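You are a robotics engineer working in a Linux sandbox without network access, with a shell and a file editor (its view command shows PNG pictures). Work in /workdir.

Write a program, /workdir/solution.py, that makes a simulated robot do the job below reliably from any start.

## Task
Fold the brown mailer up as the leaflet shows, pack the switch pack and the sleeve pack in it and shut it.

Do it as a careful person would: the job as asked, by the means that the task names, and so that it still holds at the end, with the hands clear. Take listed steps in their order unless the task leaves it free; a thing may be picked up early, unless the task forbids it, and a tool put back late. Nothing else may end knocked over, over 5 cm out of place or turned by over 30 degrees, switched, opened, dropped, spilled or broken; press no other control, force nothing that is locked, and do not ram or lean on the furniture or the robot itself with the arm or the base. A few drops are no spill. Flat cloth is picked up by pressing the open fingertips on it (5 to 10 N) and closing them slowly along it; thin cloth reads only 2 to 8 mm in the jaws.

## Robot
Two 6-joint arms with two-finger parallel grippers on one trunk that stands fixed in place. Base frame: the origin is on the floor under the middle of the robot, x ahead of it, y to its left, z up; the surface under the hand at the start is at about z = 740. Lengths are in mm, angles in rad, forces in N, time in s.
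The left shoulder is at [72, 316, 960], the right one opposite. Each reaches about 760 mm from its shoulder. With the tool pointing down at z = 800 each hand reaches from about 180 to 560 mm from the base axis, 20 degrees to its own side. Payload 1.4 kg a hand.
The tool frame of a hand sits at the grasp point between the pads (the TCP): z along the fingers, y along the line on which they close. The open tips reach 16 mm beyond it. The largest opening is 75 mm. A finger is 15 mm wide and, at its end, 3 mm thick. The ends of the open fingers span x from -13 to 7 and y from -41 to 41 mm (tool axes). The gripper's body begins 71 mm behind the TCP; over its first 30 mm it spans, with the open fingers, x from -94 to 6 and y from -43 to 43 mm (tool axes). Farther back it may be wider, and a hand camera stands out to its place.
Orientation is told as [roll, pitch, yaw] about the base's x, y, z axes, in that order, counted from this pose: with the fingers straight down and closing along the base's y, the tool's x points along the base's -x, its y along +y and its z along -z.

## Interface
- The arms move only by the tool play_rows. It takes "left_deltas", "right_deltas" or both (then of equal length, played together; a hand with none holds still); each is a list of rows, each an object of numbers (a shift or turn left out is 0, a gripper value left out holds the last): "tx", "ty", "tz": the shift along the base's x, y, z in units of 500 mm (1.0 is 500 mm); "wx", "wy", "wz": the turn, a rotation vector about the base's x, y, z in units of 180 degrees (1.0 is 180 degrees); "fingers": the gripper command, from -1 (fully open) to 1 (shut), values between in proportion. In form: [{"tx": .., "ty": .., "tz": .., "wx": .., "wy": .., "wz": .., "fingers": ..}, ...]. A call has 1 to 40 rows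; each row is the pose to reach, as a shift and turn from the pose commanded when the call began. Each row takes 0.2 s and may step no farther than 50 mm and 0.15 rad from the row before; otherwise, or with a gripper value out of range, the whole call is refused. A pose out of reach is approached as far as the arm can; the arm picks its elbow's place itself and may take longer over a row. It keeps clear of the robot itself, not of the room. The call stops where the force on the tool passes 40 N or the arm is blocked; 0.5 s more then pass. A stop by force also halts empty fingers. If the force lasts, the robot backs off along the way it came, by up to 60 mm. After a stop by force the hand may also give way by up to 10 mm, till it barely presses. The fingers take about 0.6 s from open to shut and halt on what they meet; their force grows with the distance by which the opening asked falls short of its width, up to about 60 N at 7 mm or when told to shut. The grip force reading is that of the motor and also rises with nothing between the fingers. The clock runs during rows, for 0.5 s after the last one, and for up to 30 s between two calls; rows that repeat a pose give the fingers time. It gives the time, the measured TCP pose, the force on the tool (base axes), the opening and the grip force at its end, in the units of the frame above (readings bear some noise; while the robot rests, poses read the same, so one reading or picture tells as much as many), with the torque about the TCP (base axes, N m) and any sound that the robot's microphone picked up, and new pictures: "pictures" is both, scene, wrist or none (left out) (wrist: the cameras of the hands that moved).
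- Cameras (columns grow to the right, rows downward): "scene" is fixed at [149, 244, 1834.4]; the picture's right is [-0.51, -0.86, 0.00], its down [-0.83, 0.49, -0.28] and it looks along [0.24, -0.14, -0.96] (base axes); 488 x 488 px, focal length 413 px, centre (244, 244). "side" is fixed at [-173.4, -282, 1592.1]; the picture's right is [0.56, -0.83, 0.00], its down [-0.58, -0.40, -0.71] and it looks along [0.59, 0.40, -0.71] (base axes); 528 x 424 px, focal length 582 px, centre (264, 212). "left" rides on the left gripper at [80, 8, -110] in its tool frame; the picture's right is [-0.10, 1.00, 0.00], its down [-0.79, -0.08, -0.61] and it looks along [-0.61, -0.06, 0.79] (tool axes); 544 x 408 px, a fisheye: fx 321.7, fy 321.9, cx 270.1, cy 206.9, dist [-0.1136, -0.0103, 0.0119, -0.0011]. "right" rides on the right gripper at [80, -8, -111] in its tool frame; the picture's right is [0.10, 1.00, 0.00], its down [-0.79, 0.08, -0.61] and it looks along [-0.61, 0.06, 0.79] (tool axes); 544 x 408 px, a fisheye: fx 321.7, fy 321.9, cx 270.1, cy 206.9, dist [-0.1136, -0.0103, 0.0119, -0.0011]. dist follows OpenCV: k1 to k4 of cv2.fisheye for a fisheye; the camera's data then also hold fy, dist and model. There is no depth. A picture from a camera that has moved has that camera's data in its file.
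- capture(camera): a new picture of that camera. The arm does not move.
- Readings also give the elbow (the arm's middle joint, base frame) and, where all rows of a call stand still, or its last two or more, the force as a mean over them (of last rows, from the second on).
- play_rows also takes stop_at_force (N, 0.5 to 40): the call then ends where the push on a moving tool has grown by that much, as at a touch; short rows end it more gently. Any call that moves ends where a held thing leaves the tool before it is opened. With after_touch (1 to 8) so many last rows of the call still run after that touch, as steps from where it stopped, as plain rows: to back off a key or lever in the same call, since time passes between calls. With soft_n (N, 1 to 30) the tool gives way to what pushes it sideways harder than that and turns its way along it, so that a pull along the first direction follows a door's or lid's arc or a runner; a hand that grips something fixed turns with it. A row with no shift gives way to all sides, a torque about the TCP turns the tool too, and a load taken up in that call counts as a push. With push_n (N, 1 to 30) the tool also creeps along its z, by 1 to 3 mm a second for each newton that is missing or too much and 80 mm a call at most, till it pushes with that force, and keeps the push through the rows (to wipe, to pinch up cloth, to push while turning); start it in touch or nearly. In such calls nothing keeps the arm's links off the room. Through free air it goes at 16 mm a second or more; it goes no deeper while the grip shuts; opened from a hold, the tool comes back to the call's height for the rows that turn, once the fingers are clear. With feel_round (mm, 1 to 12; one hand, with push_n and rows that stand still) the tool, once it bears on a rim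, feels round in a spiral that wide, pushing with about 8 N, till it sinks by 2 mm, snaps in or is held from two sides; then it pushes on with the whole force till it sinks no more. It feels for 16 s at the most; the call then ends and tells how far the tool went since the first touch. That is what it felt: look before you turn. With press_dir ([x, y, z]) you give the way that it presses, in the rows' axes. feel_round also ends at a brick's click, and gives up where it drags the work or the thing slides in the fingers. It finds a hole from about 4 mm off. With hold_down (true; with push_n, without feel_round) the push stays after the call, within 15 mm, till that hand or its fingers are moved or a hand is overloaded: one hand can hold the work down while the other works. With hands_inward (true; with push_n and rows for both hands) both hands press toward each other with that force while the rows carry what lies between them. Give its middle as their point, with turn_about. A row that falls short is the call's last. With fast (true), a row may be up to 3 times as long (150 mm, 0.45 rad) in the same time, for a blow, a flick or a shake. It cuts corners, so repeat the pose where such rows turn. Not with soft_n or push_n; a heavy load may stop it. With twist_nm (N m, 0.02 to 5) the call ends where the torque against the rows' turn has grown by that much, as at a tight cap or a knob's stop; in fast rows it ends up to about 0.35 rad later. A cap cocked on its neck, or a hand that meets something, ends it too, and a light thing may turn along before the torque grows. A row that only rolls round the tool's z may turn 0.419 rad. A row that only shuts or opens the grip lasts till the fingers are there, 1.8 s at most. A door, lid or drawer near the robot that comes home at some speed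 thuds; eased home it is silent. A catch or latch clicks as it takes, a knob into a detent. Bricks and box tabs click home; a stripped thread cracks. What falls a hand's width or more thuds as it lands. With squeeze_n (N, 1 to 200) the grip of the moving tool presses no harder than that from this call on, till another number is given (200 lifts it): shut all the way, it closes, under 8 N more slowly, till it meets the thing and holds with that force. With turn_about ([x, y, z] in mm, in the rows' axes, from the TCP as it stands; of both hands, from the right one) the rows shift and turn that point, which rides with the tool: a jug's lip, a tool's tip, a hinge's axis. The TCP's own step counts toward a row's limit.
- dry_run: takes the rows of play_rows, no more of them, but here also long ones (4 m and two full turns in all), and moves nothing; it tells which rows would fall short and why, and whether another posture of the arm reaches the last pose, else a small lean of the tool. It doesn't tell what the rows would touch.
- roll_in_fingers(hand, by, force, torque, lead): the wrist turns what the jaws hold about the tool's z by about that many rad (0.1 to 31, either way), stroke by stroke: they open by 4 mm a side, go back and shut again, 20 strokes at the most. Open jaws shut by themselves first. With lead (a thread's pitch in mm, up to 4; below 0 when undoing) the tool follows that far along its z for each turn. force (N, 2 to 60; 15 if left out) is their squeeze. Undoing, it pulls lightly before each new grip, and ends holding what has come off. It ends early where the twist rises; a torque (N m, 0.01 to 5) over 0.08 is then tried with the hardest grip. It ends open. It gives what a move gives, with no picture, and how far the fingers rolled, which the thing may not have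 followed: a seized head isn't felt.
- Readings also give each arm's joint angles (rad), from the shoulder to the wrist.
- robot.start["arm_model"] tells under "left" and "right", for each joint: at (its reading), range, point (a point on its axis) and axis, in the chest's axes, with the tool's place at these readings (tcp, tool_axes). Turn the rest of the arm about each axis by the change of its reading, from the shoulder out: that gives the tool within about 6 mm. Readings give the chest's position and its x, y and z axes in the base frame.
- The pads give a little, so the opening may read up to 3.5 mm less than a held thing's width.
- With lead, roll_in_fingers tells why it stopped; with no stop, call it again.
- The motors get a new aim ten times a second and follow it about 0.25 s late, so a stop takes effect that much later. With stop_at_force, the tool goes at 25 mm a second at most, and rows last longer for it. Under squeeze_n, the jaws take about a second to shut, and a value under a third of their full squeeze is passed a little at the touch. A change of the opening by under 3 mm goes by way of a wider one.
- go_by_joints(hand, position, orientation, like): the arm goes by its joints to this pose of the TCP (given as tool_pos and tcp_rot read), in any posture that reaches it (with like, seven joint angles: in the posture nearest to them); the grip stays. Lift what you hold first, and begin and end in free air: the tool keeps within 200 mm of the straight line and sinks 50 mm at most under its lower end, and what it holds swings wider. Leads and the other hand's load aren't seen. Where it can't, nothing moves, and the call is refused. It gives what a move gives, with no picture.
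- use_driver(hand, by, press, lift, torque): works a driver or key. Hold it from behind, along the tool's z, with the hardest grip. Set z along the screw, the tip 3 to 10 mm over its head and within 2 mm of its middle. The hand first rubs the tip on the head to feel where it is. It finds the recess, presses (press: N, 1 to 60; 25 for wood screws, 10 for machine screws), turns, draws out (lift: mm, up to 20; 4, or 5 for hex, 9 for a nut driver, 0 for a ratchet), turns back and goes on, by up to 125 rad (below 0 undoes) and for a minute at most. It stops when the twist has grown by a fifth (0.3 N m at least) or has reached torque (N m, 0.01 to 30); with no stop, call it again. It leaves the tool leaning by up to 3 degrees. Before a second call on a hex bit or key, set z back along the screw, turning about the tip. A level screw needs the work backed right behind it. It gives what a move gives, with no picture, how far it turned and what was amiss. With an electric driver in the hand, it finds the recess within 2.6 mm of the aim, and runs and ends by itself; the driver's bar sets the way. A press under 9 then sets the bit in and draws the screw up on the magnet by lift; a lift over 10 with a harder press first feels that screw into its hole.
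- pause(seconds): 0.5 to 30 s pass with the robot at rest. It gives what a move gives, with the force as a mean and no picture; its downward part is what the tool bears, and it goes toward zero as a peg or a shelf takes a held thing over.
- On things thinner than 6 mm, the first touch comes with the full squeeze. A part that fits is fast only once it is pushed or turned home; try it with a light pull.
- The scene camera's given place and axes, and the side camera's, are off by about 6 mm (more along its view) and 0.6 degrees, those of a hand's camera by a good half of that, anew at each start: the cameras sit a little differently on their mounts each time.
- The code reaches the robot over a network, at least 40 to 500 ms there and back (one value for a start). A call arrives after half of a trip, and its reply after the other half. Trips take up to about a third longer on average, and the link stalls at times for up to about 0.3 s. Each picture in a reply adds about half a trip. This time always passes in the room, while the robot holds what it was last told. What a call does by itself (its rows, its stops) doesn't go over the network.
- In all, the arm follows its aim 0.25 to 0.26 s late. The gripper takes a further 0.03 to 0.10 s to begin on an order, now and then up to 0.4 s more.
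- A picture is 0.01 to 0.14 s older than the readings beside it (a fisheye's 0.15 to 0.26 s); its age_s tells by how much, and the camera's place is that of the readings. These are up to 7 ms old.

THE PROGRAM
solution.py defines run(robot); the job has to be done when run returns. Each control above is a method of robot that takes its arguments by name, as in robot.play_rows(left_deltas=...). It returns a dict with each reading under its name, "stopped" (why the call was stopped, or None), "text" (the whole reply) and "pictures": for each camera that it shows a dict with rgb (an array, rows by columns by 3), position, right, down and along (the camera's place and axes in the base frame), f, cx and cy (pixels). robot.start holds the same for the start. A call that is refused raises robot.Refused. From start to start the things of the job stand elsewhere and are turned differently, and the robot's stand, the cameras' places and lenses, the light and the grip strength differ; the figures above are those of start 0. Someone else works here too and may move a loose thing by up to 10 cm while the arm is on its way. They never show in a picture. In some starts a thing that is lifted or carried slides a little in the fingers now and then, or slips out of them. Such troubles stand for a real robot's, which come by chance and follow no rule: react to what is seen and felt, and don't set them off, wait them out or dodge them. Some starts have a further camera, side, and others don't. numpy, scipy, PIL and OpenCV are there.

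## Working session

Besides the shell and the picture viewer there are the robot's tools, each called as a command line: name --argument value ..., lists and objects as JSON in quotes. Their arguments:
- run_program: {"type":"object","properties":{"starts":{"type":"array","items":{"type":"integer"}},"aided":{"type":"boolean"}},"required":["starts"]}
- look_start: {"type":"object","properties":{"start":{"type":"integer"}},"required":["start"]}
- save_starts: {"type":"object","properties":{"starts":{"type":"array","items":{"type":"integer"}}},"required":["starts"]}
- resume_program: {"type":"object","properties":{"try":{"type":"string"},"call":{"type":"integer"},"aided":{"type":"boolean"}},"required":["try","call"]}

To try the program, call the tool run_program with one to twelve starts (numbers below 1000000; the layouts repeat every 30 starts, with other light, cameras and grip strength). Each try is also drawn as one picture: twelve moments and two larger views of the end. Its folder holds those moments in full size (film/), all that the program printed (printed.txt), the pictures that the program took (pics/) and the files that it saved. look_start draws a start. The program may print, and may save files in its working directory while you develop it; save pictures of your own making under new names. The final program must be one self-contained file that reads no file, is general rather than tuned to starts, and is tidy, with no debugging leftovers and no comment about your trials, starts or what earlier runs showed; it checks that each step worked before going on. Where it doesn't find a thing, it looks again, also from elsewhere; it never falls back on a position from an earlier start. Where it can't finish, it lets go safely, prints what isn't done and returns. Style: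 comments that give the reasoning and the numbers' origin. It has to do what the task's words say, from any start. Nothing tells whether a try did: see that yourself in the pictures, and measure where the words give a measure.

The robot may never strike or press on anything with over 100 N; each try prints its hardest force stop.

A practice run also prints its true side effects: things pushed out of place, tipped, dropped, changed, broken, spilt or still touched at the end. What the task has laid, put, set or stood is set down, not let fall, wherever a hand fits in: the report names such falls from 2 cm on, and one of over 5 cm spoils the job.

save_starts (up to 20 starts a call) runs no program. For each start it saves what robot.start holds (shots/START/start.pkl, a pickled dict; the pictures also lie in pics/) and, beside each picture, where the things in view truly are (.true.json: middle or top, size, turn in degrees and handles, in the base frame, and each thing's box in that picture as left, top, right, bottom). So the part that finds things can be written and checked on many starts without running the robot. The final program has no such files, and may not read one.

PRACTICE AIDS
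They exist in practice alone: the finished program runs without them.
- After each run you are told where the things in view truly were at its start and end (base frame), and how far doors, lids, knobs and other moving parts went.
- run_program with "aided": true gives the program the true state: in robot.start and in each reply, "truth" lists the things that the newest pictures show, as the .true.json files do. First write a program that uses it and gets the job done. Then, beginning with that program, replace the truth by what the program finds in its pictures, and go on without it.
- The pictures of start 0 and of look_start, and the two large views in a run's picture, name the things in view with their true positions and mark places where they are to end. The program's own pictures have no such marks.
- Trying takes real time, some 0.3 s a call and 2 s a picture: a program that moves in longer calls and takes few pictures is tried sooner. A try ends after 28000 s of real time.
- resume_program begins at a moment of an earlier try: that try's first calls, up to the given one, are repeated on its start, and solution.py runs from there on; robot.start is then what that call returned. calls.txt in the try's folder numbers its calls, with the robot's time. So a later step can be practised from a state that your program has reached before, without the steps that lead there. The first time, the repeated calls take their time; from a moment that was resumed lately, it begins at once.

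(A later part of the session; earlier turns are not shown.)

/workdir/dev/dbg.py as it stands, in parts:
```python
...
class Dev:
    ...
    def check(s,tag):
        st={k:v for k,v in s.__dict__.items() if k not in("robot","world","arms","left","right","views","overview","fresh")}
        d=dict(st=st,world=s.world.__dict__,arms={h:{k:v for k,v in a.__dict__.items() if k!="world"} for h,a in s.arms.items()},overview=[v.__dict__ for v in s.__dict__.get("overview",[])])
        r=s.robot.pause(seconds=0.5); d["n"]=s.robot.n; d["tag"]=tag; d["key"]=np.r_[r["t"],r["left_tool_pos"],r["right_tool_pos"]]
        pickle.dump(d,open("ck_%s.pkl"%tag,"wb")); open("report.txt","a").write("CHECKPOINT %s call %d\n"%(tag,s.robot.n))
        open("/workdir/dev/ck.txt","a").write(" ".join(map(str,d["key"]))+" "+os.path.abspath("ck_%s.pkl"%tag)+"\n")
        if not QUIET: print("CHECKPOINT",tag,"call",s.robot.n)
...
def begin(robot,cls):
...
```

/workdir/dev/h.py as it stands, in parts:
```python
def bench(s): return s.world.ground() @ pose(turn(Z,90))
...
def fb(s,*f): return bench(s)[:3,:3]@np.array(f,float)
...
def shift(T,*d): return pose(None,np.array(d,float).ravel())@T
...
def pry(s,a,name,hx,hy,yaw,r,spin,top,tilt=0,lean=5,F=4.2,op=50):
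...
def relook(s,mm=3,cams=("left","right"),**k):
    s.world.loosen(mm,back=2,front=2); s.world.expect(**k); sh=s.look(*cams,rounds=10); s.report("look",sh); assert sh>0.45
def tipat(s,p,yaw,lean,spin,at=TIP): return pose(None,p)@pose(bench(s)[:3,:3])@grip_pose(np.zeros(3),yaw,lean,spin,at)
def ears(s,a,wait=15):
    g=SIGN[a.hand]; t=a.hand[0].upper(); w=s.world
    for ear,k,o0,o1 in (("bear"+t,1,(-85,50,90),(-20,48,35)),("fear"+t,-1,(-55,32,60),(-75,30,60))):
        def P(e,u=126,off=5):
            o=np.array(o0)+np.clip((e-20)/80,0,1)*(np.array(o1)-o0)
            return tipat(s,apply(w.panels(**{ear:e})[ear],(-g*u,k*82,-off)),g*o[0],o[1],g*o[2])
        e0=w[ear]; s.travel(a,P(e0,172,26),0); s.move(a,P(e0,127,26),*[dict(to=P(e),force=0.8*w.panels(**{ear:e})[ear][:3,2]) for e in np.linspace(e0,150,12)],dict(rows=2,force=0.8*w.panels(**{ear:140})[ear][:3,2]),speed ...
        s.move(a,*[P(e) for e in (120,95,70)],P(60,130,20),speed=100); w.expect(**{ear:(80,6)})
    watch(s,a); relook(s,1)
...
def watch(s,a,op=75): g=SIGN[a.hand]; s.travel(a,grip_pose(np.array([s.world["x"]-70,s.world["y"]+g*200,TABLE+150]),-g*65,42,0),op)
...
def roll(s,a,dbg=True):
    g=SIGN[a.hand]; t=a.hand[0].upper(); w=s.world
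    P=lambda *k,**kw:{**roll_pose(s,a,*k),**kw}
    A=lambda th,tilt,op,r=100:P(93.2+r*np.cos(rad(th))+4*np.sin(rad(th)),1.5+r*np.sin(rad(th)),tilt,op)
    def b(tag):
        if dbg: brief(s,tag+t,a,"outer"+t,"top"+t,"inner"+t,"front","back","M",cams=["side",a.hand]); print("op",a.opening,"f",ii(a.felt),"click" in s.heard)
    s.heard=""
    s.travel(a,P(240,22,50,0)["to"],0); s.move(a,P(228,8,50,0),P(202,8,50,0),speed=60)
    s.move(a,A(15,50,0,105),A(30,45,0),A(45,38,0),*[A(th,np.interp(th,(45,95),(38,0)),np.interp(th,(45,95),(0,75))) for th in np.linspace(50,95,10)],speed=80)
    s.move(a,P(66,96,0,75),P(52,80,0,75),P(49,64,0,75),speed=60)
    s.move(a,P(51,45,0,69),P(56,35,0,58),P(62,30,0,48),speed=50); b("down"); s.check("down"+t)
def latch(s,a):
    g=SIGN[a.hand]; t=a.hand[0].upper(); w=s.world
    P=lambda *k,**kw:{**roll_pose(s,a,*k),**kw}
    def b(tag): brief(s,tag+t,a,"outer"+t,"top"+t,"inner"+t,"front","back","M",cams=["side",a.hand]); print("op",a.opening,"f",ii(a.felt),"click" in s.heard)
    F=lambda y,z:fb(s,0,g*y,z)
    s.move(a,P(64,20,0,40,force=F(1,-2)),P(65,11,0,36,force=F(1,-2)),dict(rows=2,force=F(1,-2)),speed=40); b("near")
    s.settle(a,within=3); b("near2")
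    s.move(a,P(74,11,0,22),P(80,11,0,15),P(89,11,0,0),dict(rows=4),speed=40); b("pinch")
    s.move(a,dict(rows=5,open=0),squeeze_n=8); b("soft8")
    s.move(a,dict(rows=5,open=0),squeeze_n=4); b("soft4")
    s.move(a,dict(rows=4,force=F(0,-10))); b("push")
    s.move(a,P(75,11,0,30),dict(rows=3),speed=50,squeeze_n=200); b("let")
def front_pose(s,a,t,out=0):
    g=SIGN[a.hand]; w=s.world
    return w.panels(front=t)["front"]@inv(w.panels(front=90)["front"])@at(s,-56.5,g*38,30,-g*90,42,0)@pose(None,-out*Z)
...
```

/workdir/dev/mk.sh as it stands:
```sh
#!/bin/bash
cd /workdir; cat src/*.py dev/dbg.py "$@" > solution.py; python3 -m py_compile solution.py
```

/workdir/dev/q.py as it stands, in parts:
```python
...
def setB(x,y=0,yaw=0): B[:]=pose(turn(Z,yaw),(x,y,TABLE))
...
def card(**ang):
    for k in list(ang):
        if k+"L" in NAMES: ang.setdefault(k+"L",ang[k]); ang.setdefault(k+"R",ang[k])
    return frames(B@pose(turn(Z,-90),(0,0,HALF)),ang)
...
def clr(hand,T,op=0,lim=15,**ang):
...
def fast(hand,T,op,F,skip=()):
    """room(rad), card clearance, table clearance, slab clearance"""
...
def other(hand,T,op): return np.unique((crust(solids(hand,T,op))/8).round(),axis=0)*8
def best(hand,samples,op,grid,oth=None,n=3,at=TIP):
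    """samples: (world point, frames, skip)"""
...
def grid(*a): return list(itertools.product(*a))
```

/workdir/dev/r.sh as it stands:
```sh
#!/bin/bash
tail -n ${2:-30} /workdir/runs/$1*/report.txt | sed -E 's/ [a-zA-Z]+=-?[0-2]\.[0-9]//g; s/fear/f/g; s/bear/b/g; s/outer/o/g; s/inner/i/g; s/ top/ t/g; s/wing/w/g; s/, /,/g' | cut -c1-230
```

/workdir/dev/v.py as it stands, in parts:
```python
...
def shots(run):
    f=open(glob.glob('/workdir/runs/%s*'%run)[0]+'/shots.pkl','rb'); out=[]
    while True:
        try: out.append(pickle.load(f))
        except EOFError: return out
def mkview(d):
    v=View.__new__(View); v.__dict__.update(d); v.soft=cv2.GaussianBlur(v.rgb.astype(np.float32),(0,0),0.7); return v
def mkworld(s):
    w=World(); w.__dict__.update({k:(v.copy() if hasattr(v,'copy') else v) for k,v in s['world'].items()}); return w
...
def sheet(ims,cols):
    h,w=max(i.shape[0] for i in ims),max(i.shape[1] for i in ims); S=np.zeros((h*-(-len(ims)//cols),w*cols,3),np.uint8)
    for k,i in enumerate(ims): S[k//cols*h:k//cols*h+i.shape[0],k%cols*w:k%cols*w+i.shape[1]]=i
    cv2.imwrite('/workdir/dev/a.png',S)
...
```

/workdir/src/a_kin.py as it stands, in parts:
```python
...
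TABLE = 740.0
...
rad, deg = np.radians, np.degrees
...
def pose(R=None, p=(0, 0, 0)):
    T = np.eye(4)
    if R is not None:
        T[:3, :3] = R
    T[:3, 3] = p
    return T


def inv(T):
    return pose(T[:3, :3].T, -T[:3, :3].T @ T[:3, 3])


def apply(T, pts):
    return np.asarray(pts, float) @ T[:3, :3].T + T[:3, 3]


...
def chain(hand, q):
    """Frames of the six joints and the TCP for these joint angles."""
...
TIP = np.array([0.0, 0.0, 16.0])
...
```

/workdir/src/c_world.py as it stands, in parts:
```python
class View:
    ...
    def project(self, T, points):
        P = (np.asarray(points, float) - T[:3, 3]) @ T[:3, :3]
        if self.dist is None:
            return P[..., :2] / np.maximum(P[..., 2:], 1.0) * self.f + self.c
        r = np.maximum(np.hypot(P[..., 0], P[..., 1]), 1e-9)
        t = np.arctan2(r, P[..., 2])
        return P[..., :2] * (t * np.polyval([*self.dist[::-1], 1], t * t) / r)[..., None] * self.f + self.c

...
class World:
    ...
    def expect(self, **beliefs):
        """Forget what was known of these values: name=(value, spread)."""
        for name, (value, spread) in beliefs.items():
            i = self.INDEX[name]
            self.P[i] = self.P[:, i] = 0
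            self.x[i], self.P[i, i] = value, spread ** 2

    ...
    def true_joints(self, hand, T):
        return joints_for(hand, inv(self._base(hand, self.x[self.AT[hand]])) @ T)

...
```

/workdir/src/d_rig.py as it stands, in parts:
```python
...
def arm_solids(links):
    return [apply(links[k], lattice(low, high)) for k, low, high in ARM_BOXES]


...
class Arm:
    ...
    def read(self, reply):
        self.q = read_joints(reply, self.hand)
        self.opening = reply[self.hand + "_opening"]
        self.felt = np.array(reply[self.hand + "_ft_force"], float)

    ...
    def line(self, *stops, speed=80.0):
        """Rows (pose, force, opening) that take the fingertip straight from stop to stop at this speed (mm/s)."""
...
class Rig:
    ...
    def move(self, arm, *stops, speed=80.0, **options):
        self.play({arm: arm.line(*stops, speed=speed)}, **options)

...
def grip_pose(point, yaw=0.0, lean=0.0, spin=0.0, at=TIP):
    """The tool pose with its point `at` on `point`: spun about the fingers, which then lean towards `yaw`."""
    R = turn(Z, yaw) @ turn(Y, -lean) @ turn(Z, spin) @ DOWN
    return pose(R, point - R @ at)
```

resume_program --try "runs/058_start26" --call 225 --aided true

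```text
start 26: the program ran to its end; ended at 582 s after 20 calls; force stops 0; side effects: sm box left back ear is still touched; picture: runs/059_start26/film.png
truly, at the start (base frame, mm): brown mailer middle [392.0, 27.0, 742.0], turned -76.0 degrees; switch pack middle [404.0, -317.0, 749.0], turned -107.0 degrees; brown mailer inside top [395.0, 28.0, 743.0], turned -76.0 degrees; sleeve pack middle [565.0, 377.0, 748.0], turned 3.0 degrees; brown mailer right front ear middle [336.0, -105.0, 742.0], turned to -0.0 degrees (shut 90.0, open 0.0); brown mailer right outer wall middle [421.0, -93.0, 742.0], turned to -0.0 degrees (shut 90.0, open 0.0); brown mailer right wall top middle [429.0, -126.0, 742.0], turned to -0.0 degrees (shut 90.0, open 0.0); brown mailer right inner wall middle [437.0, -158.0, 742.0], turned to -0.0 degrees (shut 90.0, open 0.0); brown mailer front wall middle [307.0, 7.0, 742.0], turned to -0.0 degrees (shut 90.0, open 0.0); brown mailer right back ear middle [502.0, -64.0, 742.0], turned to -0.0 degrees (shut 90.0, open 0.0); brown mailer back wall middle [476.0, 48.0, 742.0], turned to -0.0 degrees (shut 90.0, open 0.0); brown mailer left front ear middle [281.0, 119.0, 742.0], turned to -0.0 degrees (shut 90.0, open 0.0); brown mailer left inner wall middle [346.0, 213.0, 742.0], turned to -0.0 degrees (shut 90.0, open 0.0); brown mailer left outer wall middle [362.0, 148.0, 742.0], turned to -0.0 degrees (shut 90.0, open 0.0); brown mailer right lid wing middle [584.0, -33.0, 742.0], turned to -0.0 degrees (shut 90.0, open 0.0); brown mailer left wall top middle [354.0, 181.0, 742.0], turned to -0.0 degrees (shut 90.0, open 0.0)
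truly, at the end (base frame, mm): brown mailer middle [423.0, 8.0, 741.0], turned -81.0 degrees; switch pack middle [404.0, -317.0, 749.0], turned -107.0 degrees; brown mailer inside top [427.0, 8.0, 743.0], turned -81.0 degrees; sleeve pack middle [565.0, 377.0, 748.0], turned 3.0 degrees; brown mailer left back ear middle [441.0, 109.0, 771.0], turned to 72.8 degrees (shut 90.0, open 0.0); brown mailer right front ear middle [404.0, -86.0, 772.0], turned to 89.5 degrees (shut 90.0, open 0.0); brown mailer right outer wall middle [437.0, -85.0, 772.0], turned to 89.6 degrees (shut 90.0, open 0.0); brown mailer right inner wall middle [436.0, -78.0, 774.0], turned to 98.6 degrees (shut 90.0, open 0.0); brown mailer right wall top middle [437.0, -81.0, 803.0], turned to 80.6 degrees (shut 90.0, open 0.0); brown mailer left outer wall middle [405.0, 130.0, 742.0], turned to 0.8 degrees (shut 90.0, open 0.0); brown mailer right back ear middle [468.0, -76.0, 771.0], turned to 89.5 degrees (shut 90.0, open 0.0); brown mailer left wall top middle [400.0, 164.0, 742.0], turned to 0.9 degrees (shut 90.0, open 0.0); brown mailer left front ear middle [351.0, 113.0, 771.0], turned to 4.3 degrees (shut 90.0, open 0.0); brown mailer left lid wing middle [472.0, 120.0, 858.0], turned to -16.2 degrees (shut 90.0, open 0.0); brown mailer left inner wall middle [395.0, 197.0, 744.0], turned to 0.9 degrees (shut 90.0, open 0.0); brown mailer front wall middle [366.0, -1.0, 772.0], turned to 86.9 degrees (shut 90.0, open 0.0)
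truly, parts that move: brown mailer right front ear turns from 90 (shut) to 0 (open) degrees: -0 at the start, -0 to 91.9 on the way, 89.5 at the end; brown mailer right outer wall turns from 90 (shut) to 0 (open) degrees: -0 at the start, -0 to 90.4 on the way, 89.6 at the end; brown mailer right wall top turns from 90 (shut) to 0 (open) degrees: -0 at the start, -0 to 98.5 on the way, 80.6 at the end; brown mailer right inner wall turns from 90 (shut) to 0 (open) degrees: -0 at the start, -0 to 101.8 on the way, 98.6 at the end; brown mailer front wall turns from 90 (shut) to 0 (open) degrees: -0 at the start, -0 to 87.7 on the way, 86.9 at the end; brown mailer right back ear turns from 90 (shut) to 0 (open) degrees: -0 at the start, -0 to 90 on the way, 89.5 at the end; brown mailer back wall turns from 90 (shut) to 0 (open) degrees: -0 at the start, -0 to 89.6 on the way, 89.6 at the end; brown mailer left front ear turns from 90 (shut) to 0 (open) degrees: -0 at the start, -0 to 4.4 on the way, 4.3 at the end
resumed /workdir/runs/058_start26/ck_downR.pkl mismatch 0.3
nearR (-6,-82,9) outerR=89.0 topR=98.1 innerR=59.4 front=87.6 back=None M=(424, 5, 741, -81, 0); op 36.2 f (1,1,2) False
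near2R (-7,-82,9) outerR=89.0 topR=98.1 innerR=59.4 front=87.6 back=None M=(424, 5, 741, -81, 0); op 36.2 f (1,1,2) False
pinchR (-8,-90,8) outerR=90.0 topR=78.6 innerR=101.8 front=86.9 back=None M=(424, 8, 742, -81, 0); op 8.5 f (1,1,-1) False
soft8R (-8,-90,8) outerR=89.8 topR=78.9 innerR=101.4 front=86.9 back=None M=(424, 8, 742, -81, 0); op 9.1 f (1,2,-2) False
soft4R (-8,-90,8) outerR=89.7 topR=78.9 innerR=101.4 front=86.9 back=None M=(424, 8, 742, -81, 0); op 9.3 f (1,2,-1) False
   # 240 heard: click, click
pushR (-9,-89,7) outerR=89.7 topR=80.4 innerR=99.9 front=86.9 back=None M=(424, 8, 741, -81, 0); op 9.3 f (0,0,7) True
letR (-11,-92,7) outerR=89.6 topR=80.6 innerR=98.6 front=86.9 back=None M=(423, 8, 741, -81, 0); op 30.4 f (1,0,-1) True
```

```bash
cd /workdir
python3 - <<'E'
s=open('/workdir/dev/h.py').read()
i=s.index("    s.move(a,P(64,20,0,40"); j=s.index("def front_pose(")
s=s[:i]+'''    s.move(a,P(64,20,0,40,force=F(1,-2)),P(65,13,0,36,force=F(1,-2)),dict(rows=2,force=F(1,-2)),speed=40); b("near")
    s.move(a,P(74,13,0,22),P(80,13,0,15),P(89,13,0,0),dict(rows=4),speed=40); b("pinch")
    s.move(a,dict(rows=5,open=0),dict(rows=4,force=F(0,-12)),squeeze_n=4); b("push")
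    s.move(a,dict(rows=4,open=0,force=F(0,-8)),squeeze_n=200); b("hard")
'''+s[j:]
s=s.replace('; b("down"); s.check("down"+t)','; b("down")').replace("def ears(s,a,wait=15):","def ears(s,a,wait=15,only=''):").replace("        def P(e,u=126,off=5):","        if not ear.startswith(only): continue\n        def P(e,u=126,off=5):")
open('/workdir/dev/h.py','w').write(s)
E
cat > dev/e10.py <<'E'
QUIET=True
def run(robot):
    s,tag=begin(robot,Setup); L,R=s.left,s.right; w=s.world
    if tag=="downR":
        latch(s,R); w.expect(outerR=(90,1),topR=(82,2),innerR=(98,2),fearR=(89.5,.3),bearR=(89.5,.3))
        s.move(L,dict(force=(0,0,0)),dict(open=24,rows=3),shift(L.goal,fb(s,-45,0,40)),speed=60); watch(s,L); relook(s,2)
        D=pose(None,(400,0,TABLE))@inv(bench(s)); s.move(R,dict(force=(0,0,-1)),dict(to=D@R.goal,force=(0,0,-1)),dict(force=(0,0,-8)),speed=40); w.expect(x=(400,4),y=(0,4),yaw=(-90,2)); relook(s,1); s.check("side1"); tag="side1"
    if tag=="side1":
        ears(s,L,10,"f"); s.check("ear"); tag="ear"
        assert s.last["fearL"]>60
    if tag=="ear":
        pry(s,L,"topL",0,157.6,-90,63,90,72); relook(s,1,topL=(22,5),innerL=(4,2),outerL=(0,2)); roll(s,L); latch(s,L)
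        w.expect(outerL=(90,1),topL=(82,2),innerL=(98,2),fearL=(89.5,.3),bearL=(89.5,.3))
        for a in (L,R): s.move(a,dict(force=(0,0,0)),dict(open=28,rows=3),shift(a.goal,fb(s,-25,0,70)),speed=60); watch(s,a)
        relook(s,2); s.check("box")
E
bash dev/mk.sh dev/h.py dev/e10.py
```

```text
(no output)
```

resume_program --try "runs/058_start26" --call 225 --aided true

```text
start 26: the program ran to its end; ended at 668 s after 62 calls; force stops 0; side effects: none; picture: runs/060_start26/film.png
truly, at the start (base frame, mm): brown mailer middle [392.0, 27.0, 742.0], turned -76.0 degrees; switch pack middle [404.0, -317.0, 749.0], turned -107.0 degrees; brown mailer inside top [395.0, 28.0, 743.0], turned -76.0 degrees; sleeve pack middle [565.0, 377.0, 748.0], turned 3.0 degrees; brown mailer right front ear middle [336.0, -105.0, 742.0], turned to -0.0 degrees (shut 90.0, open 0.0); brown mailer right outer wall middle [421.0, -93.0, 742.0], turned to -0.0 degrees (shut 90.0, open 0.0); brown mailer right wall top middle [429.0, -126.0, 742.0], turned to -0.0 degrees (shut 90.0, open 0.0); brown mailer right inner wall middle [437.0, -158.0, 742.0], turned to -0.0 degrees (shut 90.0, open 0.0); brown mailer front wall middle [307.0, 7.0, 742.0], turned to -0.0 degrees (shut 90.0, open 0.0); brown mailer right back ear middle [502.0, -64.0, 742.0], turned to -0.0 degrees (shut 90.0, open 0.0); brown mailer back wall middle [476.0, 48.0, 742.0], turned to -0.0 degrees (shut 90.0, open 0.0); brown mailer left front ear middle [281.0, 119.0, 742.0], turned to -0.0 degrees (shut 90.0, open 0.0); brown mailer left inner wall middle [346.0, 213.0, 742.0], turned to -0.0 degrees (shut 90.0, open 0.0); brown mailer left outer wall middle [362.0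, 148.0, 742.0], turned to -0.0 degrees (shut 90.0, open 0.0); brown mailer right lid wing middle [584.0, -33.0, 742.0], turned to -0.0 degrees (shut 90.0, open 0.0); brown mailer left wall top middle [354.0, 181.0, 742.0], turned to -0.0 degrees (shut 90.0, open 0.0)
truly, at the end (base frame, mm): brown mailer middle [401.0, 2.0, 741.0], turned -92.0 degrees; switch pack middle [404.0, -317.0, 749.0], turned -107.0 degrees; brown mailer inside top [405.0, 2.0, 743.0], turned -92.0 degrees; sleeve pack middle [565.0, 377.0, 748.0], turned 3.0 degrees; brown mailer right lid wing middle [455.0, -104.0, 858.0], turned to -1.3 degrees (shut 90.0, open 0.0); brown mailer right wall top middle [397.0, -88.0, 803.0], turned to 78.7 degrees (shut 90.0, open 0.0); brown mailer left wall top middle [404.0, 93.0, 803.0], turned to 77.6 degrees (shut 90.0, open 0.0); brown mailer right outer wall middle [397.0, -91.0, 772.0], turned to 89.6 degrees (shut 90.0, open 0.0); brown mailer left lid wing middle [469.0, 103.0, 858.0], turned to -16.5 degrees (shut 90.0, open 0.0); brown mailer right inner wall middle [397.0, -84.0, 774.0], turned to 100.5 degrees (shut 90.0, open 0.0); brown mailer left outer wall middle [404.0, 96.0, 772.0], turned to 89.6 degrees (shut 90.0, open 0.0); brown mailer left inner wall middle [404.0, 89.0, 774.0], turned to 101.5 degrees (shut 90.0, open 0.0); brown mailer tuck flap middle [459.0, 0.0, 939.0], turned to 0.0 degrees (shut 90.0, open 0.0); brown mailer lid middle [459.0, 0.0, 857.0], turned to 0.9 degrees (shut 90.0, open 0.0); brown mailer front wall middle [342.0, 5.0, 772.0], turned to 86.1 degrees (shut 90.0, open 0.0); brown mailer back wall middle [458.0, 0.0, 772.0], turned to 88.7 degrees (shut 90.0, open 0.0)
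truly, parts that move: brown mailer right front ear turns from 90 (shut) to 0 (open) degrees: -0 at the start, -0 to 89.8 on the way, 89.5 at the end; brown mailer right outer wall turns from 90 (shut) to 0 (open) degrees: -0 at the start, -0 to 90.3 on the way, 89.6 at the end; brown mailer right wall top turns from 90 (shut) to 0 (open) degrees: -0 at the start, -0 to 98.5 on the way, 78.7 at the end; brown mailer right inner wall turns from 90 (shut) to 0 (open) degrees: -0 at the start, -0 to 110.9 on the way, 100.5 at the end; brown mailer front wall turns from 90 (shut) to 0 (open) degrees: -0 at the start, -0 to 87.6 on the way, 86.1 at the end; brown mailer right back ear turns from 90 (shut) to 0 (open) degrees: -0 at the start, -0 to 89.9 on the way, 89.8 at the end; brown mailer back wall turns from 90 (shut) to 0 (open) degrees: -0 at the start, -0 to 90 on the way, 88.7 at the end; brown mailer left front ear turns from 90 (shut) to 0 (open) degrees: -0 at the start, -0 to 154.9 on the way, 89.5 at the end
resumed /workdir/runs/058_start26/ck_downR.pkl mismatch 0.3
nearR (-6,-82,11) outerR=89.0 topR=98.2 innerR=58.9 front=87.6 back=89.8 M=(424, 5, 741, -81, 0); op 36.2 f (0,1,2) False
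pinchR (-5,-90,12) outerR=90.0 topR=69.2 innerR=110.9 front=86.2 back=90.0 M=(425, 8, 742, -81, 0); op 8.5 f (2,2,0) False
pushR (-6,-88,11) outerR=89.8 topR=76.9 innerR=103.4 front=86.2 back=90.0 M=(425, 8, 741, -81, 0); op 9.3 f (3,2,8) False
hardR (-6,-89,10) outerR=89.7 topR=78.1 innerR=102.2 front=86.2 back=90.0 M=(425, 8, 741, -81, 0); op 8.5 f (1,0,5) False
fearL (-39,68,23) fearL=154.9 M=(401, 6, 742, -91, 0); (-3,7,-5)
pry (-1,172,55) topL=28.0; off (-3,177,66) topL=8.2 M=(400, 3, 741, -92, 0); downL (-2,68,46) outerL=90.6 topL=58.4 innerL=60.8 front=86.1 back=88.8 M=(401, 1, 741, -92, 0); op 48.2 f (-2,0,8) False
nearL (-11,85,11) outerL=89.0 topL=91.3 innerL=71.8 front=86.1 back=88.7 M=(401, 1, 741, -92, 0); op 35.4 f (0,-2,3) False
pinchL (-10,90,11) outerL=90.0 topL=69.2 innerL=110.8 front=86.1 back=88.7 M=(401, 2, 741, -92, 0); op 8.5 f (1,-4,-2) False
pushL (-11,88,10) outerL=89.7 topL=77.1 innerL=103.2 front=86.1 back=88.7 M=(401, 2, 741, -92, 0); op 9.7 f (0,-4,8) False
hardL (-11,89,10) outerL=89.7 topL=77.8 innerL=102.6 front=86.1 back=88.7 M=(401, 2, 741, -92, 0); op 8.7 f (-1,-2,5) False
```

```bash
cd /workdir; bash dev/r.sh 060 3; grep CHECK runs/060*/report.txt; cd dev; python3 v.py 060 2 1.1 look:l look:r
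```

```text
280 t651 hardL  | 400.9 -1.1 -91.6 front=87 back=90 fR=90 bR=89 oR=91 tR=82 iR=98 fL=80 bL=73 wL=-16 tL=10 iL=2 || M=(401,2,741,-92,0) back=89 bL=90 fL=90 fR=90 front=86 iL=103 iR=102 oL=90 oR=90 tL=78 tR=79
286 t665 look 0.72 | 401.1 -4.0 -92.6 front=86 back=89 fR=90 bR=89 oR=91 tR=82 iR=98 fL=89 bL=89 wL=-17 oL=90 tL=82 iL=98 || M=(401,2,741,-92,0) bL=90 fL=90 fR=90 front=86 iL=102 iR=100 oL=90 oR=90 tL=78 tR=79 wL=-16
CHECKPOINT box call 287
CHECKPOINT side1 call 245
CHECKPOINT ear call 254
CHECKPOINT box call 287
```

View /workdir/dev/a.png

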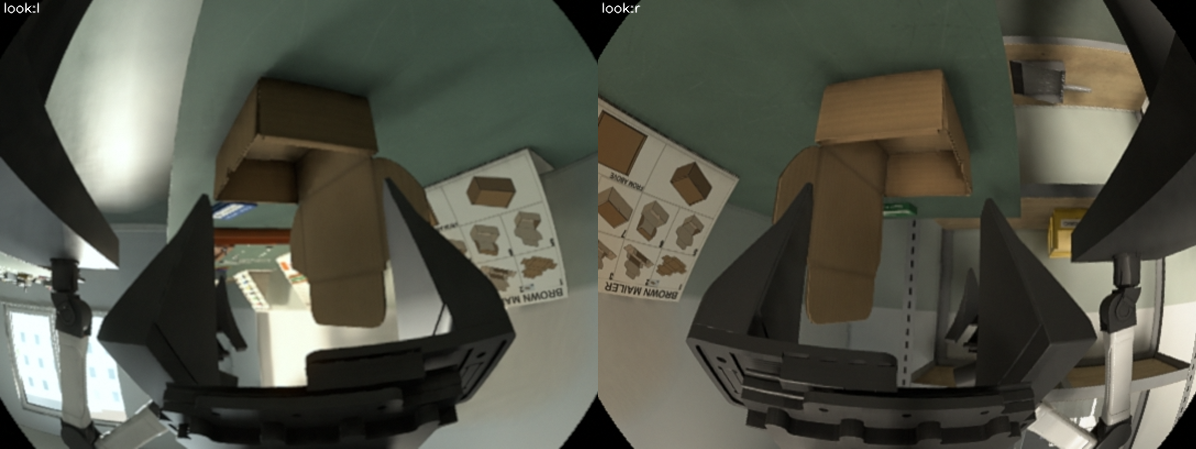

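```bash
cd /workdir
cd dev; cat > /tmp/a.py <<'E'
from q import *
BOX=dict(front=87,back=89,fear=90,bear=90,outer=90,top=80,inner=100)
def ori(yaw,lean,spin): return grip_pose(np.zeros(3),yaw,lean,spin)[:3,:3]
def tk(t,lam,phi,flip,u,r,sg=1):
    F=card(**BOX,tuck=t,lid=lam); z=np.array([sg*np.cos(rad(phi)),-np.sin(rad(phi)),0]); O=np.c_[np.cross(Z,z),Z,z]
    if O[1,0]*flip>0: O=O*[-1,-1,1]
    return F["tuck"]@pose(O,np.array([-sg*u,227+r,0])-O@TIP),F
for x0 in (400,):
  setB(x0,0,0); H=P(-20,-90,25,0,40,0)
  print(clr("right",H,9,20,**BOX,wing=90,tuck=70))
  for flip in (1,-1):
    for phi in (0,10,20,30,40):
      print(flip,phi,[ (lambda r:"%.2f %d %s"%(r[0],min(r[1],r[3]),r[4][:5]))(fast("left",T,3,F,("tuck",))) for t in (0,45,90,120,140) for T,F in [tk(t,0,phi,flip,52,22)]])
O=other("right",H,9)
for es in ((0,30,60),(60,100,130,155),(0,40,80,120,155)):
  S=[(apply(F["wingL"],(-118,158,-5)),F,("wingL",)) for e in es for F in [card(**BOX,tuck=70,wingL=e)]]
  print(es,best("left",S,0,grid(range(-120,1,15),(50,65,80,95),range(-90,91,45)),O,4))
E
time python3 - < /tmp/a.py
```

```text
room 0.72 floor:f+0=13 front:f+1=-0 tuck:f+3=9 fearR:f+0=3 bearR:f+0=19 wingR:f+4=4 outerR:f-0=-0 topR:f-0=-0 innerR:f+0=-1 slab=38
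1 0 ['0.13 14 lid:f', '0.15 14 lid:f', '0.00 14 lid:f', '-0.08 0 wingL', '-0.37 -6 wingL']
1 10 ['0.22 12 lid:f', '0.33 12 lid:f', '-0.08 12 lid:f', '-0.46 2 wingL', '-0.61 -2 wingL']
1 20 ['0.37 12 lid:f', '0.55 12 lid:f', '-0.15 12 lid:f', '-0.65 3 outer', '-0.81 -2 wingL']
1 30 ['0.54 11 lid:f', '0.68 11 lid:f', '-0.21 11 lid:f', '-0.77 -3 topL:', '-0.92 -12 outer']
1 40 ['0.70 11 lid:f', '0.70 11 lid:f', '-0.23 11 lid:f', '-0.84 -6 front', '-0.98 -17 inner']
-1 0 ['-1.07 0 lid:f', '-0.31 -7 wingL', '0.12 -3 lid:f', '0.12 -5 wingL', '0.12 -8 wingL']
-1 10 ['-0.24 0 wingL', '0.11 -5 wingL', '0.17 -1 wingL', '-0.16 -4 wingL', '-0.37 -8 wingL']
-1 20 ['0.06 8 wingL', '0.23 2 wingL', '0.08 1 wingL', '-0.38 -2 wingL', '-0.63 -7 wingL']
-1 30 ['0.16 14 lid:f', '0.26 14 lid:f', '-0.01 4 wingL', '-0.55 0 wingL', '-0.80 -5 wingL']
-1 40 ['0.19 16 lid:f', '0.26 16 lid:f', '-0.09 16 lid:f', '-0.69 4 wingL', '-0.92 -16 outer']
(0, 30, 60) [(22, (-75, 65, 90), 'wingL:f-2@0'), (22, (-90, 65, 90), 'wingL:f-2@0'), (21, (-30, 65, 90), 'lid:f-0@1'), (21, (-45, 65, 90), 'lid:f+0@0')]
(60, 100, 130, 155) [(12, (-15, 65, 45), 'tuck:f-3@3'), (12, (-30, 65, 90), 'lid:f+0@3'), (12, (-30, 65, 45), 'tuck:f-3@3'), (11, (-45, 65, 90), 'lid:f+0@3')]
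(0, 40, 80, 120, 155) [(12, (-15, 65, 45), 'tuck:f-3@4'), (12, (-30, 65, 90), 'lid:f+0@4'), (12, (-30, 65, 45), 'tuck:f-3@4'), (11, (-45, 65, 90), 'lid:f+0@4')]
real	0m2.887s
user	0m2.760s
sys	0m0.054s
```

```bash
cd /workdir/dev; python3 - <<'E'
s=open('/tmp/a.py').read(); s=s[:s.index("for x0 in")]
open('/workdir/dev/q2.py','w').write(s)
E
cat > /tmp/a.py <<'E'
from q2 import *
for psi in (20,35):
  setB(400,0,psi)
  for phi in (-10,0,10,20):
      print(psi,phi,[ (lambda r:"%.2f %d %s"%(r[0],min(r[1],r[3]),r[4]))(fast("left",T,3,F,("tuck",))) for t in (0,45,90,120,135) for T,F in [tk(t,0,phi,1,56,34)]])
E
time python3 - < /tmp/a.py
```

```text
20 -10 ['-0.33 21 wingL:cam3', '-0.39 21 lid:f+0', '-0.22 12 wingL:f-2', '-0.19 0 wingL:f-3', '-0.52 -4 wingL:f-3']
20 0 ['0.27 26 lid:f+0', '0.06 26 lid:f+0', '-0.30 25 lid:f+0', '-0.43 4 wingL:body0', '-0.44 2 wingL:f-3']
20 10 ['0.54 23 lid:f+0', '0.36 23 lid:f+0', '-0.36 0 lid:f+0', '-0.68 7 wingL:body0', '-0.74 4 wingL:body0']
20 20 ['0.63 20 lid:f+0', '0.39 20 lid:f+0', '-0.38 -18 lid:f+0', '-0.83 -10 outerL:body0', '-0.91 -4 outerL:f-3']
35 -10 ['-0.35 21 wingL:cam3', '-0.41 12 lid:f+0', '-0.41 -3 wingL:f-2', '-0.35 -1 wingL:f-3', '-0.38 -4 wingL:f-3']
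35 0 ['0.17 26 lid:f+0', '-0.03 26 lid:f+0', '-0.45 -21 lid:f+0', '-0.62 -17 wingL:body0', '-0.65 -8 wingL:f-3']
35 10 ['0.44 23 lid:f+0', '0.23 23 lid:f+0', '-0.44 -20 lid:f+0', '-0.78 -31 wingL:body0', '-0.85 -22 wingL:body0']
35 20 ['0.59 20 lid:f+0', '0.31 20 lid:f+0', '-0.39 -20 lid:f+0', '-0.86 -29 outerL:body0', '-0.96 -31 outerL:f-3']
real	0m0.495s
user	0m0.438s
sys	0m0.043s
```

```bash
cd /workdir/dev; cat > /tmp/a.py <<'E'
from q2 import *
out=[]
for x0,y0,psi in grid((400,450,500),(0,-60,-120),(-30,-15,0,15,30)):
  setB(x0,y0,psi)
  for phi,flip in grid((-10,0,10,20),(1,-1)):
    out.append((min(rm("left",tk(t,l,phi,flip,56,34)[0]) for t,l in ((0,0),(45,0),(90,-5),(115,-10),(135,-10))),x0,y0,psi,phi,flip))
for x0 in (400,450,500): print(sorted([o for o in out if o[1]==x0],reverse=True)[:4])
E
time python3 - < /tmp/a.py
```

```text
[(-0.09, 400, -120, -15, 20, -1), (-0.11, 400, 0, 0, 0, 1), (-0.11, 400, -60, 0, 0, 1), (-0.11, 400, -60, -15, 0, 1)]
[(0.06, 450, -120, -15, 20, -1), (0.01, 450, -60, -15, 10, -1), (-0.01, 450, -120, -15, 10, 1), (-0.07, 450, -120, 0, 10, 1)]
[(0.05, 500, -120, 0, 10, 1), (-0.03, 500, -120, 15, 10, 1), (-0.04, 500, -60, 0, 10, 1), (-0.09, 500, -120, 0, 20, 1)]
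real	0m0.905s
user	0m0.860s
sys	0m0.040s
```

```bash
cd /workdir/dev; cat > /tmp/a.py <<'E'
from q2 import *
out=[]
for x0,y0,psi in grid((400,430),(0,-40),(-30,-15,0)):
  setB(x0,y0,psi)
  o=[]
  for phi,flip in grid((20,30,40,50,60),(1,-1)):
    r=[fast("left",T,3,F,("tuck",)) for t,l in ((0,0),(55,-12),(110,-25)) for T,F in [tk(t,l,phi,flip,56,24)]]
    o.append((round(float(min(k[0] for k in r)),2),round(min(min(k[1],k[3]) for k in r)),phi,flip))
  print(x0,y0,psi,sorted(o,reverse=True)[:4])
E
time python3 - < /tmp/a.py
```

```text
400 0 -30 [(-9.0, -99, 60, 1), (-9.0, -99, 60, -1), (-9.0, -99, 50, 1), (-9.0, -99, 50, -1)]
400 0 -15 [(0.28, 4, 30, -1), (0.27, 11, 40, -1), (0.23, 13, 50, -1), (0.23, 1, 20, -1)]
400 0 0 [(0.18, 4, 30, -1), (0.13, 11, 40, -1), (0.09, 1, 20, -1), (0.07, 13, 50, -1)]
400 -40 -30 [(-9.0, -99, 60, 1), (-9.0, -99, 60, -1), (-9.0, -99, 50, 1), (-9.0, -99, 50, -1)]
400 -40 -15 [(0.42, 4, 30, -1), (0.35, 11, 40, -1), (0.31, 1, 20, -1), (0.28, 10, 20, 1)]
400 -40 0 [(0.14, 12, 60, 1), (0.08, 13, 50, -1), (0.08, 10, 50, 1), (0.08, 10, 20, 1)]
430 0 -30 [(-9.0, -99, 60, 1), (-9.0, -99, 60, -1), (-9.0, -99, 50, 1), (-9.0, -99, 50, -1)]
430 0 -15 [(0.09, 11, 40, -1), (0.09, 4, 30, -1), (0.04, 13, 50, -1), (0.03, 1, 20, -1)]
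430 0 0 [(0.22, 11, 40, -1), (0.2, 4, 30, -1), (0.16, 13, 50, -1), (0.14, 10, 20, 1)]
430 -40 -30 [(-9.0, -99, 60, 1), (-9.0, -99, 60, -1), (-9.0, -99, 50, 1), (-9.0, -99, 50, -1)]
430 -40 -15 [(0.28, 1, 20, -1), (0.23, 4, 30, -1), (0.21, 10, 20, 1), (0.16, 11, 40, -1)]
430 -40 0 [(0.19, 12, 60, 1), (0.17, 10, 20, 1), (0.16, 10, 50, 1), (0.14, 11, 40, 1)]
real	0m1.367s
user	0m1.121s
sys	0m0.094s
```

```bash
cd /workdir/dev; cat > /tmp/a.py <<'E'
from v import *
ims=[]
for run,tag,cam,h in (("056","r45R","side","left"),("057","r45R","side","left"),("060","hardL","side","left"),("056","r45R","right","left"),("056","underR","right","left"),("060","look","right","left")):
    s,d=[(s,d) for s in shots(run) if s['tag']==tag for d in s['views'] if d['name']==cam][-1]
    v=mkview(d); T,op,q=s['arms'][h]; w=mkworld(s); qt=w.true_joints(h,T); L=chain(h,qt); L=[T@inv(L[-1])@l for l in L]
    sc=3 if cam=="side" else 1.2; im=cv2.resize(v.rgb[...,::-1],None,fx=sc,fy=sc,interpolation=cv2.INTER_CUBIC); im=(255*(im/255.)**0.6).astype(np.uint8)
    S=arm_solids(L)[2]; p=(v.project(v.T,S)*sc).astype(int)
    for i in range(8):
        for b in (1,2,4):
            if not i&b: cv2.line(im,tuple(map(int,p[i])),tuple(map(int,p[i|b])),(0,255,255),1)
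    c=p.mean(0); ims.append(cv2.warpAffine(im,np.array([[1,0,200-c[0]],[0,1,200-c[1]]],float),(400,400)))
sheet(ims,3)
E
python3 - < /tmp/a.py
```

```text
(no output)
```

View /workdir/dev/a.png

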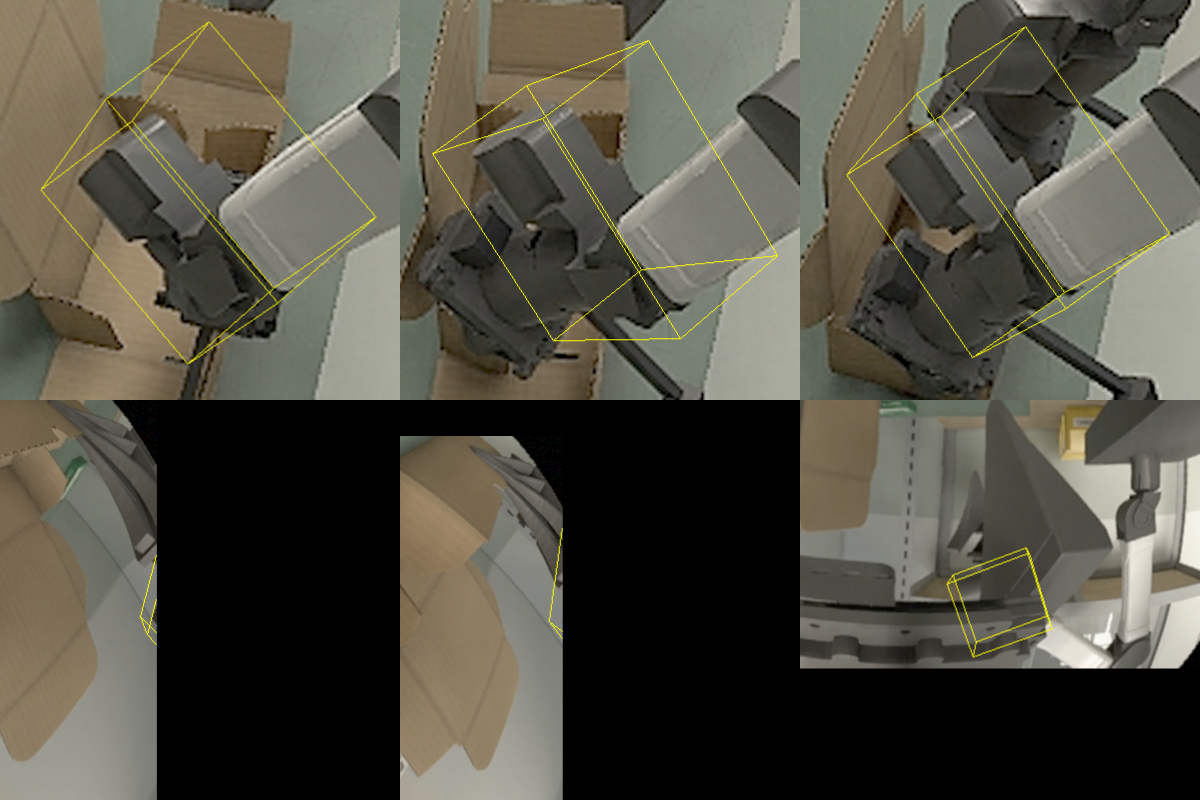

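```bash
cd /workdir; python3 - <<'E'
import json,glob
for t in json.load(open(glob.glob('/workdir/shots/26/pics/*scene.true.json')[0])):
    if 'pack' in t['name'] or 'inside' in t['name']: print(t)
for i in range(30):
    d={t['name']:t for f in glob.glob('/workdir/shots/%d/pics/*.true.json'%i) for t in json.load(open(f))}
    print(i,*["%s(%d,%d,%d)"%(n[:2],*d[n]['centre'][:2],d[n]['yaw']) for n in ('brown mailer','switch pack','sleeve pack') if n in d],end=" | " if i%2==0 else "\n")
E
cd dev; cat > /tmp/a.py <<'E'
from q2 import *
for psi in (45,55):
  setB(400,0,psi)
  for lean in (0,15,30): print(psi,lean,clr("left",P(0,0,5,-90,lean,0),62,20,**BOX))
for psi in (-50,-25,0,25,50):
  setB(400,0,psi); print(psi,"side",clr("right",P(-12,-90,25,0,36,0),9,12,**BOX),"| front",clr("right",P(-56.5,-38,30,90,42,0),3,12,**BOX))
E
python3 - < /tmp/a.py
```

```text
45 0 room 0.51 floor:f+0=2 front:f-2=11 back:f+2=9 lid:f+2=3 tuck:fore0=17 wingR:f+2=3 topR:f+3=17 innerR:f+3=17
45 15 room 1.02 floor:f+0=0 front:f-3=8 back:f+2=7 lid:f+2=2 tuck:w11=15 wingR:f+3=5
45 30 room 1.13 floor:f+0=-1 front:f-2=5 back:f+2=4 lid:f+2=2 tuck:w11=12 wingR:f+3=11 wingL:body0=14
55 0 room 0.51 floor:f+0=2 front:f-2=11 back:f+2=9 lid:f+2=3 tuck:fore0=14 wingR:f+2=3 topR:f+3=17 innerR:f+3=17
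55 15 room 1.02 floor:f+0=0 front:f-3=8 back:f+2=7 lid:f+2=2 tuck:fore0=13 wingR:f+3=5
55 30 room 1.13 floor:f+0=-1 front:f-2=5 back:f+2=4 lid:f+2=2 tuck:fore0=15 wingR:f+3=11 wingL:body0=14
-50 side room 0.18 front:f+1=10 fearR:f+0=3 bearR:f+0=11 outerR:f-0=-0 topR:f-0=-0 innerR:f+0=-1 slab=33 | front room 0.75 front:f+0=-3 fearR:f+1=10 outerR:f-3=12 topR:f+1=7 innerR:f+1=7 slab=21
-25 side room 0.84 front:f+1=10 fearR:f-2=3 bearR:f-0=11 outerR:f-0=-0 topR:f-0=-0 innerR:f+0=-1 slab=21 | front room 0.67 front:f+1=-3 fearR:f+1=10 outerR:f-1=12 topR:f+1=7 innerR:f+1=7
0 side room 0.81 front:f+2=10 fearR:f+0=3 bearR:f+0=11 outerR:f-0=-0 topR:f-0=-0 innerR:f+0=-1 | front room 0.83 front:f+0=-3 fearR:f+1=10 outerR:f+3=12 topR:f+1=7 innerR:f+1=7
25 side room 0.87 front:f+1=10 fearR:f+1=3 bearR:f-0=11 outerR:f-1=-0 topR:f-1=-0 innerR:f+1=-1 | front room 0.49 front:f+0=-3 fearR:f-2=10 outerR:f+1=12 topR:f-2=7 innerR:f-2=7
50 side room 1.1 front:f+2=10 fearR:f+0=3 bearR:f-0=11 outerR:f-0=-0 topR:f-0=-0 innerR:f+0=-1 | front room -0.1 front:f+0=-3 fearR:f+1=10 wingR:w11=12 outerR:f+3=12 topR:f+1=7 innerR:f-1=7Traceback (most recent call last):
  File "<stdin>", line 3, in <module>
TypeError: string indices must be integers, not 'str'
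```

```bash
cd /workdir; python3 - <<'E'
import json,glob
def L(f):
    j=json.load(open(f)); return [v for v in j.values() if isinstance(v,list) and v and isinstance(v[0],dict)][0]
for t in L(glob.glob('/workdir/shots/26/pics/*scene.true.json')[0]):
    if 'pack' in t['name'] or 'inside' in t['name']: print(t)
for i in range(30):
    d={t['name']:t for f in glob.glob('/workdir/shots/%d/pics/*.true.json'%i) for t in L(f)}
    print(i,*["%s(%d,%d,%d)"%(n[:2],*d[n]['centre'][:2],d[n]['yaw']) for n in ('brown mailer','switch pack','sleeve pack') if n in d],end=" | " if i%2==0 else "\n")
E
```

```text
{'name': 'switch pack', 'centre': [404.0, -317.0, 749.0], 'size': [115.0, 54.0, 18.0], 'yaw': -107.0, 'tilt': 0, 'foot_top_z': [740.0, 758.0], 'box': [340, 349, 393, 406]}
{'name': 'brown mailer inside', 'top': [395.0, 28.0, 743.0], 'size': [142.0, 86.0], 'yaw': -76.0}
{'name': 'sleeve pack', 'centre': [565.0, 377.0, 748.0], 'size': [105.0, 46.0, 17.0], 'yaw': 3.0, 'tilt': 0, 'foot_top_z': [740.0, 757.0], 'box': [147, 147, 184, 189]}
0 br(401,179,-28) sw(436,-243,123) sl(453,497,-148) | 1 br(538,83,60) sw(524,-172,-156) sl(467,415,-149)
2 br(422,13,-83) sw(360,-340,-102) sl(382,327,-140) | 3 br(389,71,-83) sw(399,-279,-32) sl(617,483,-118)
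4 br(432,13,-140) sw(452,-385,-118) sl(316,304,176) | 5 br(339,155,155) sw(345,-269,38) sl(466,333,-130)
6 br(483,35,-38) sw(423,-254,81) sl(446,407,-13) | 7 br(353,-45,-119) sw(373,-377,-31) sl(332,332,-18)
8 br(454,-96,-45) sw(377,-462,162) sl(627,268,15) | 9 br(428,-3,-19) sw(414,-225,155) sl(356,388,-178)
10 br(368,95,-111) sw(349,-347,149) sl(510,352,-170) | 11 br(424,-9,-51) sw(539,-273,-59) sl(487,331,-177)
12 br(356,150,-47) sw(352,-152,-17) sl(304,571,-170) | 13 br(459,46,-137) sw(384,-263,-144) sl(370,447,133)
14 br(363,-32,-120) sw(531,-328,23) sl(558,260,81) | 15 br(374,162,-12) sw(363,-107,11) sl(271,523,-152)
16 br(485,55,30) sw(375,-273,-75) sl(466,409,-170) | 17 br(481,-46,-48) sw(397,-300,62) sl(501,337,-2)
18 br(418,-23,-71) sw(401,-322,151) sl(480,284,-64) | 19 br(545,37,54) sw(554,-392,-56) sl(435,346,82)
20 br(412,-38,-31) sw(489,-235,-5) sl(613,317,130) | 21 br(490,-59,-108) sw(483,-373,-85) sl(468,338,-67)
22 br(402,77,-117) sw(409,-253,-41) sl(383,360,119) | 23 br(432,86,-97) sw(485,-244,-151) sl(484,394,137)
24 br(462,-12,-2) sw(407,-201,161) sl(545,431,41) | 25 br(421,47,-69) sw(523,-206,-146) sl(354,451,163)
26 br(392,27,-76) sw(404,-317,-107) sl(565,377,3) | 27 br(428,16,-82) sw(496,-431,-174) sl(553,394,31)
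28 br(381,109,-104) sw(457,-226,153) sl(547,391,-72) | 29 br(354,57,-83) sw(412,-296,-151) sl(442,360,-74)
```

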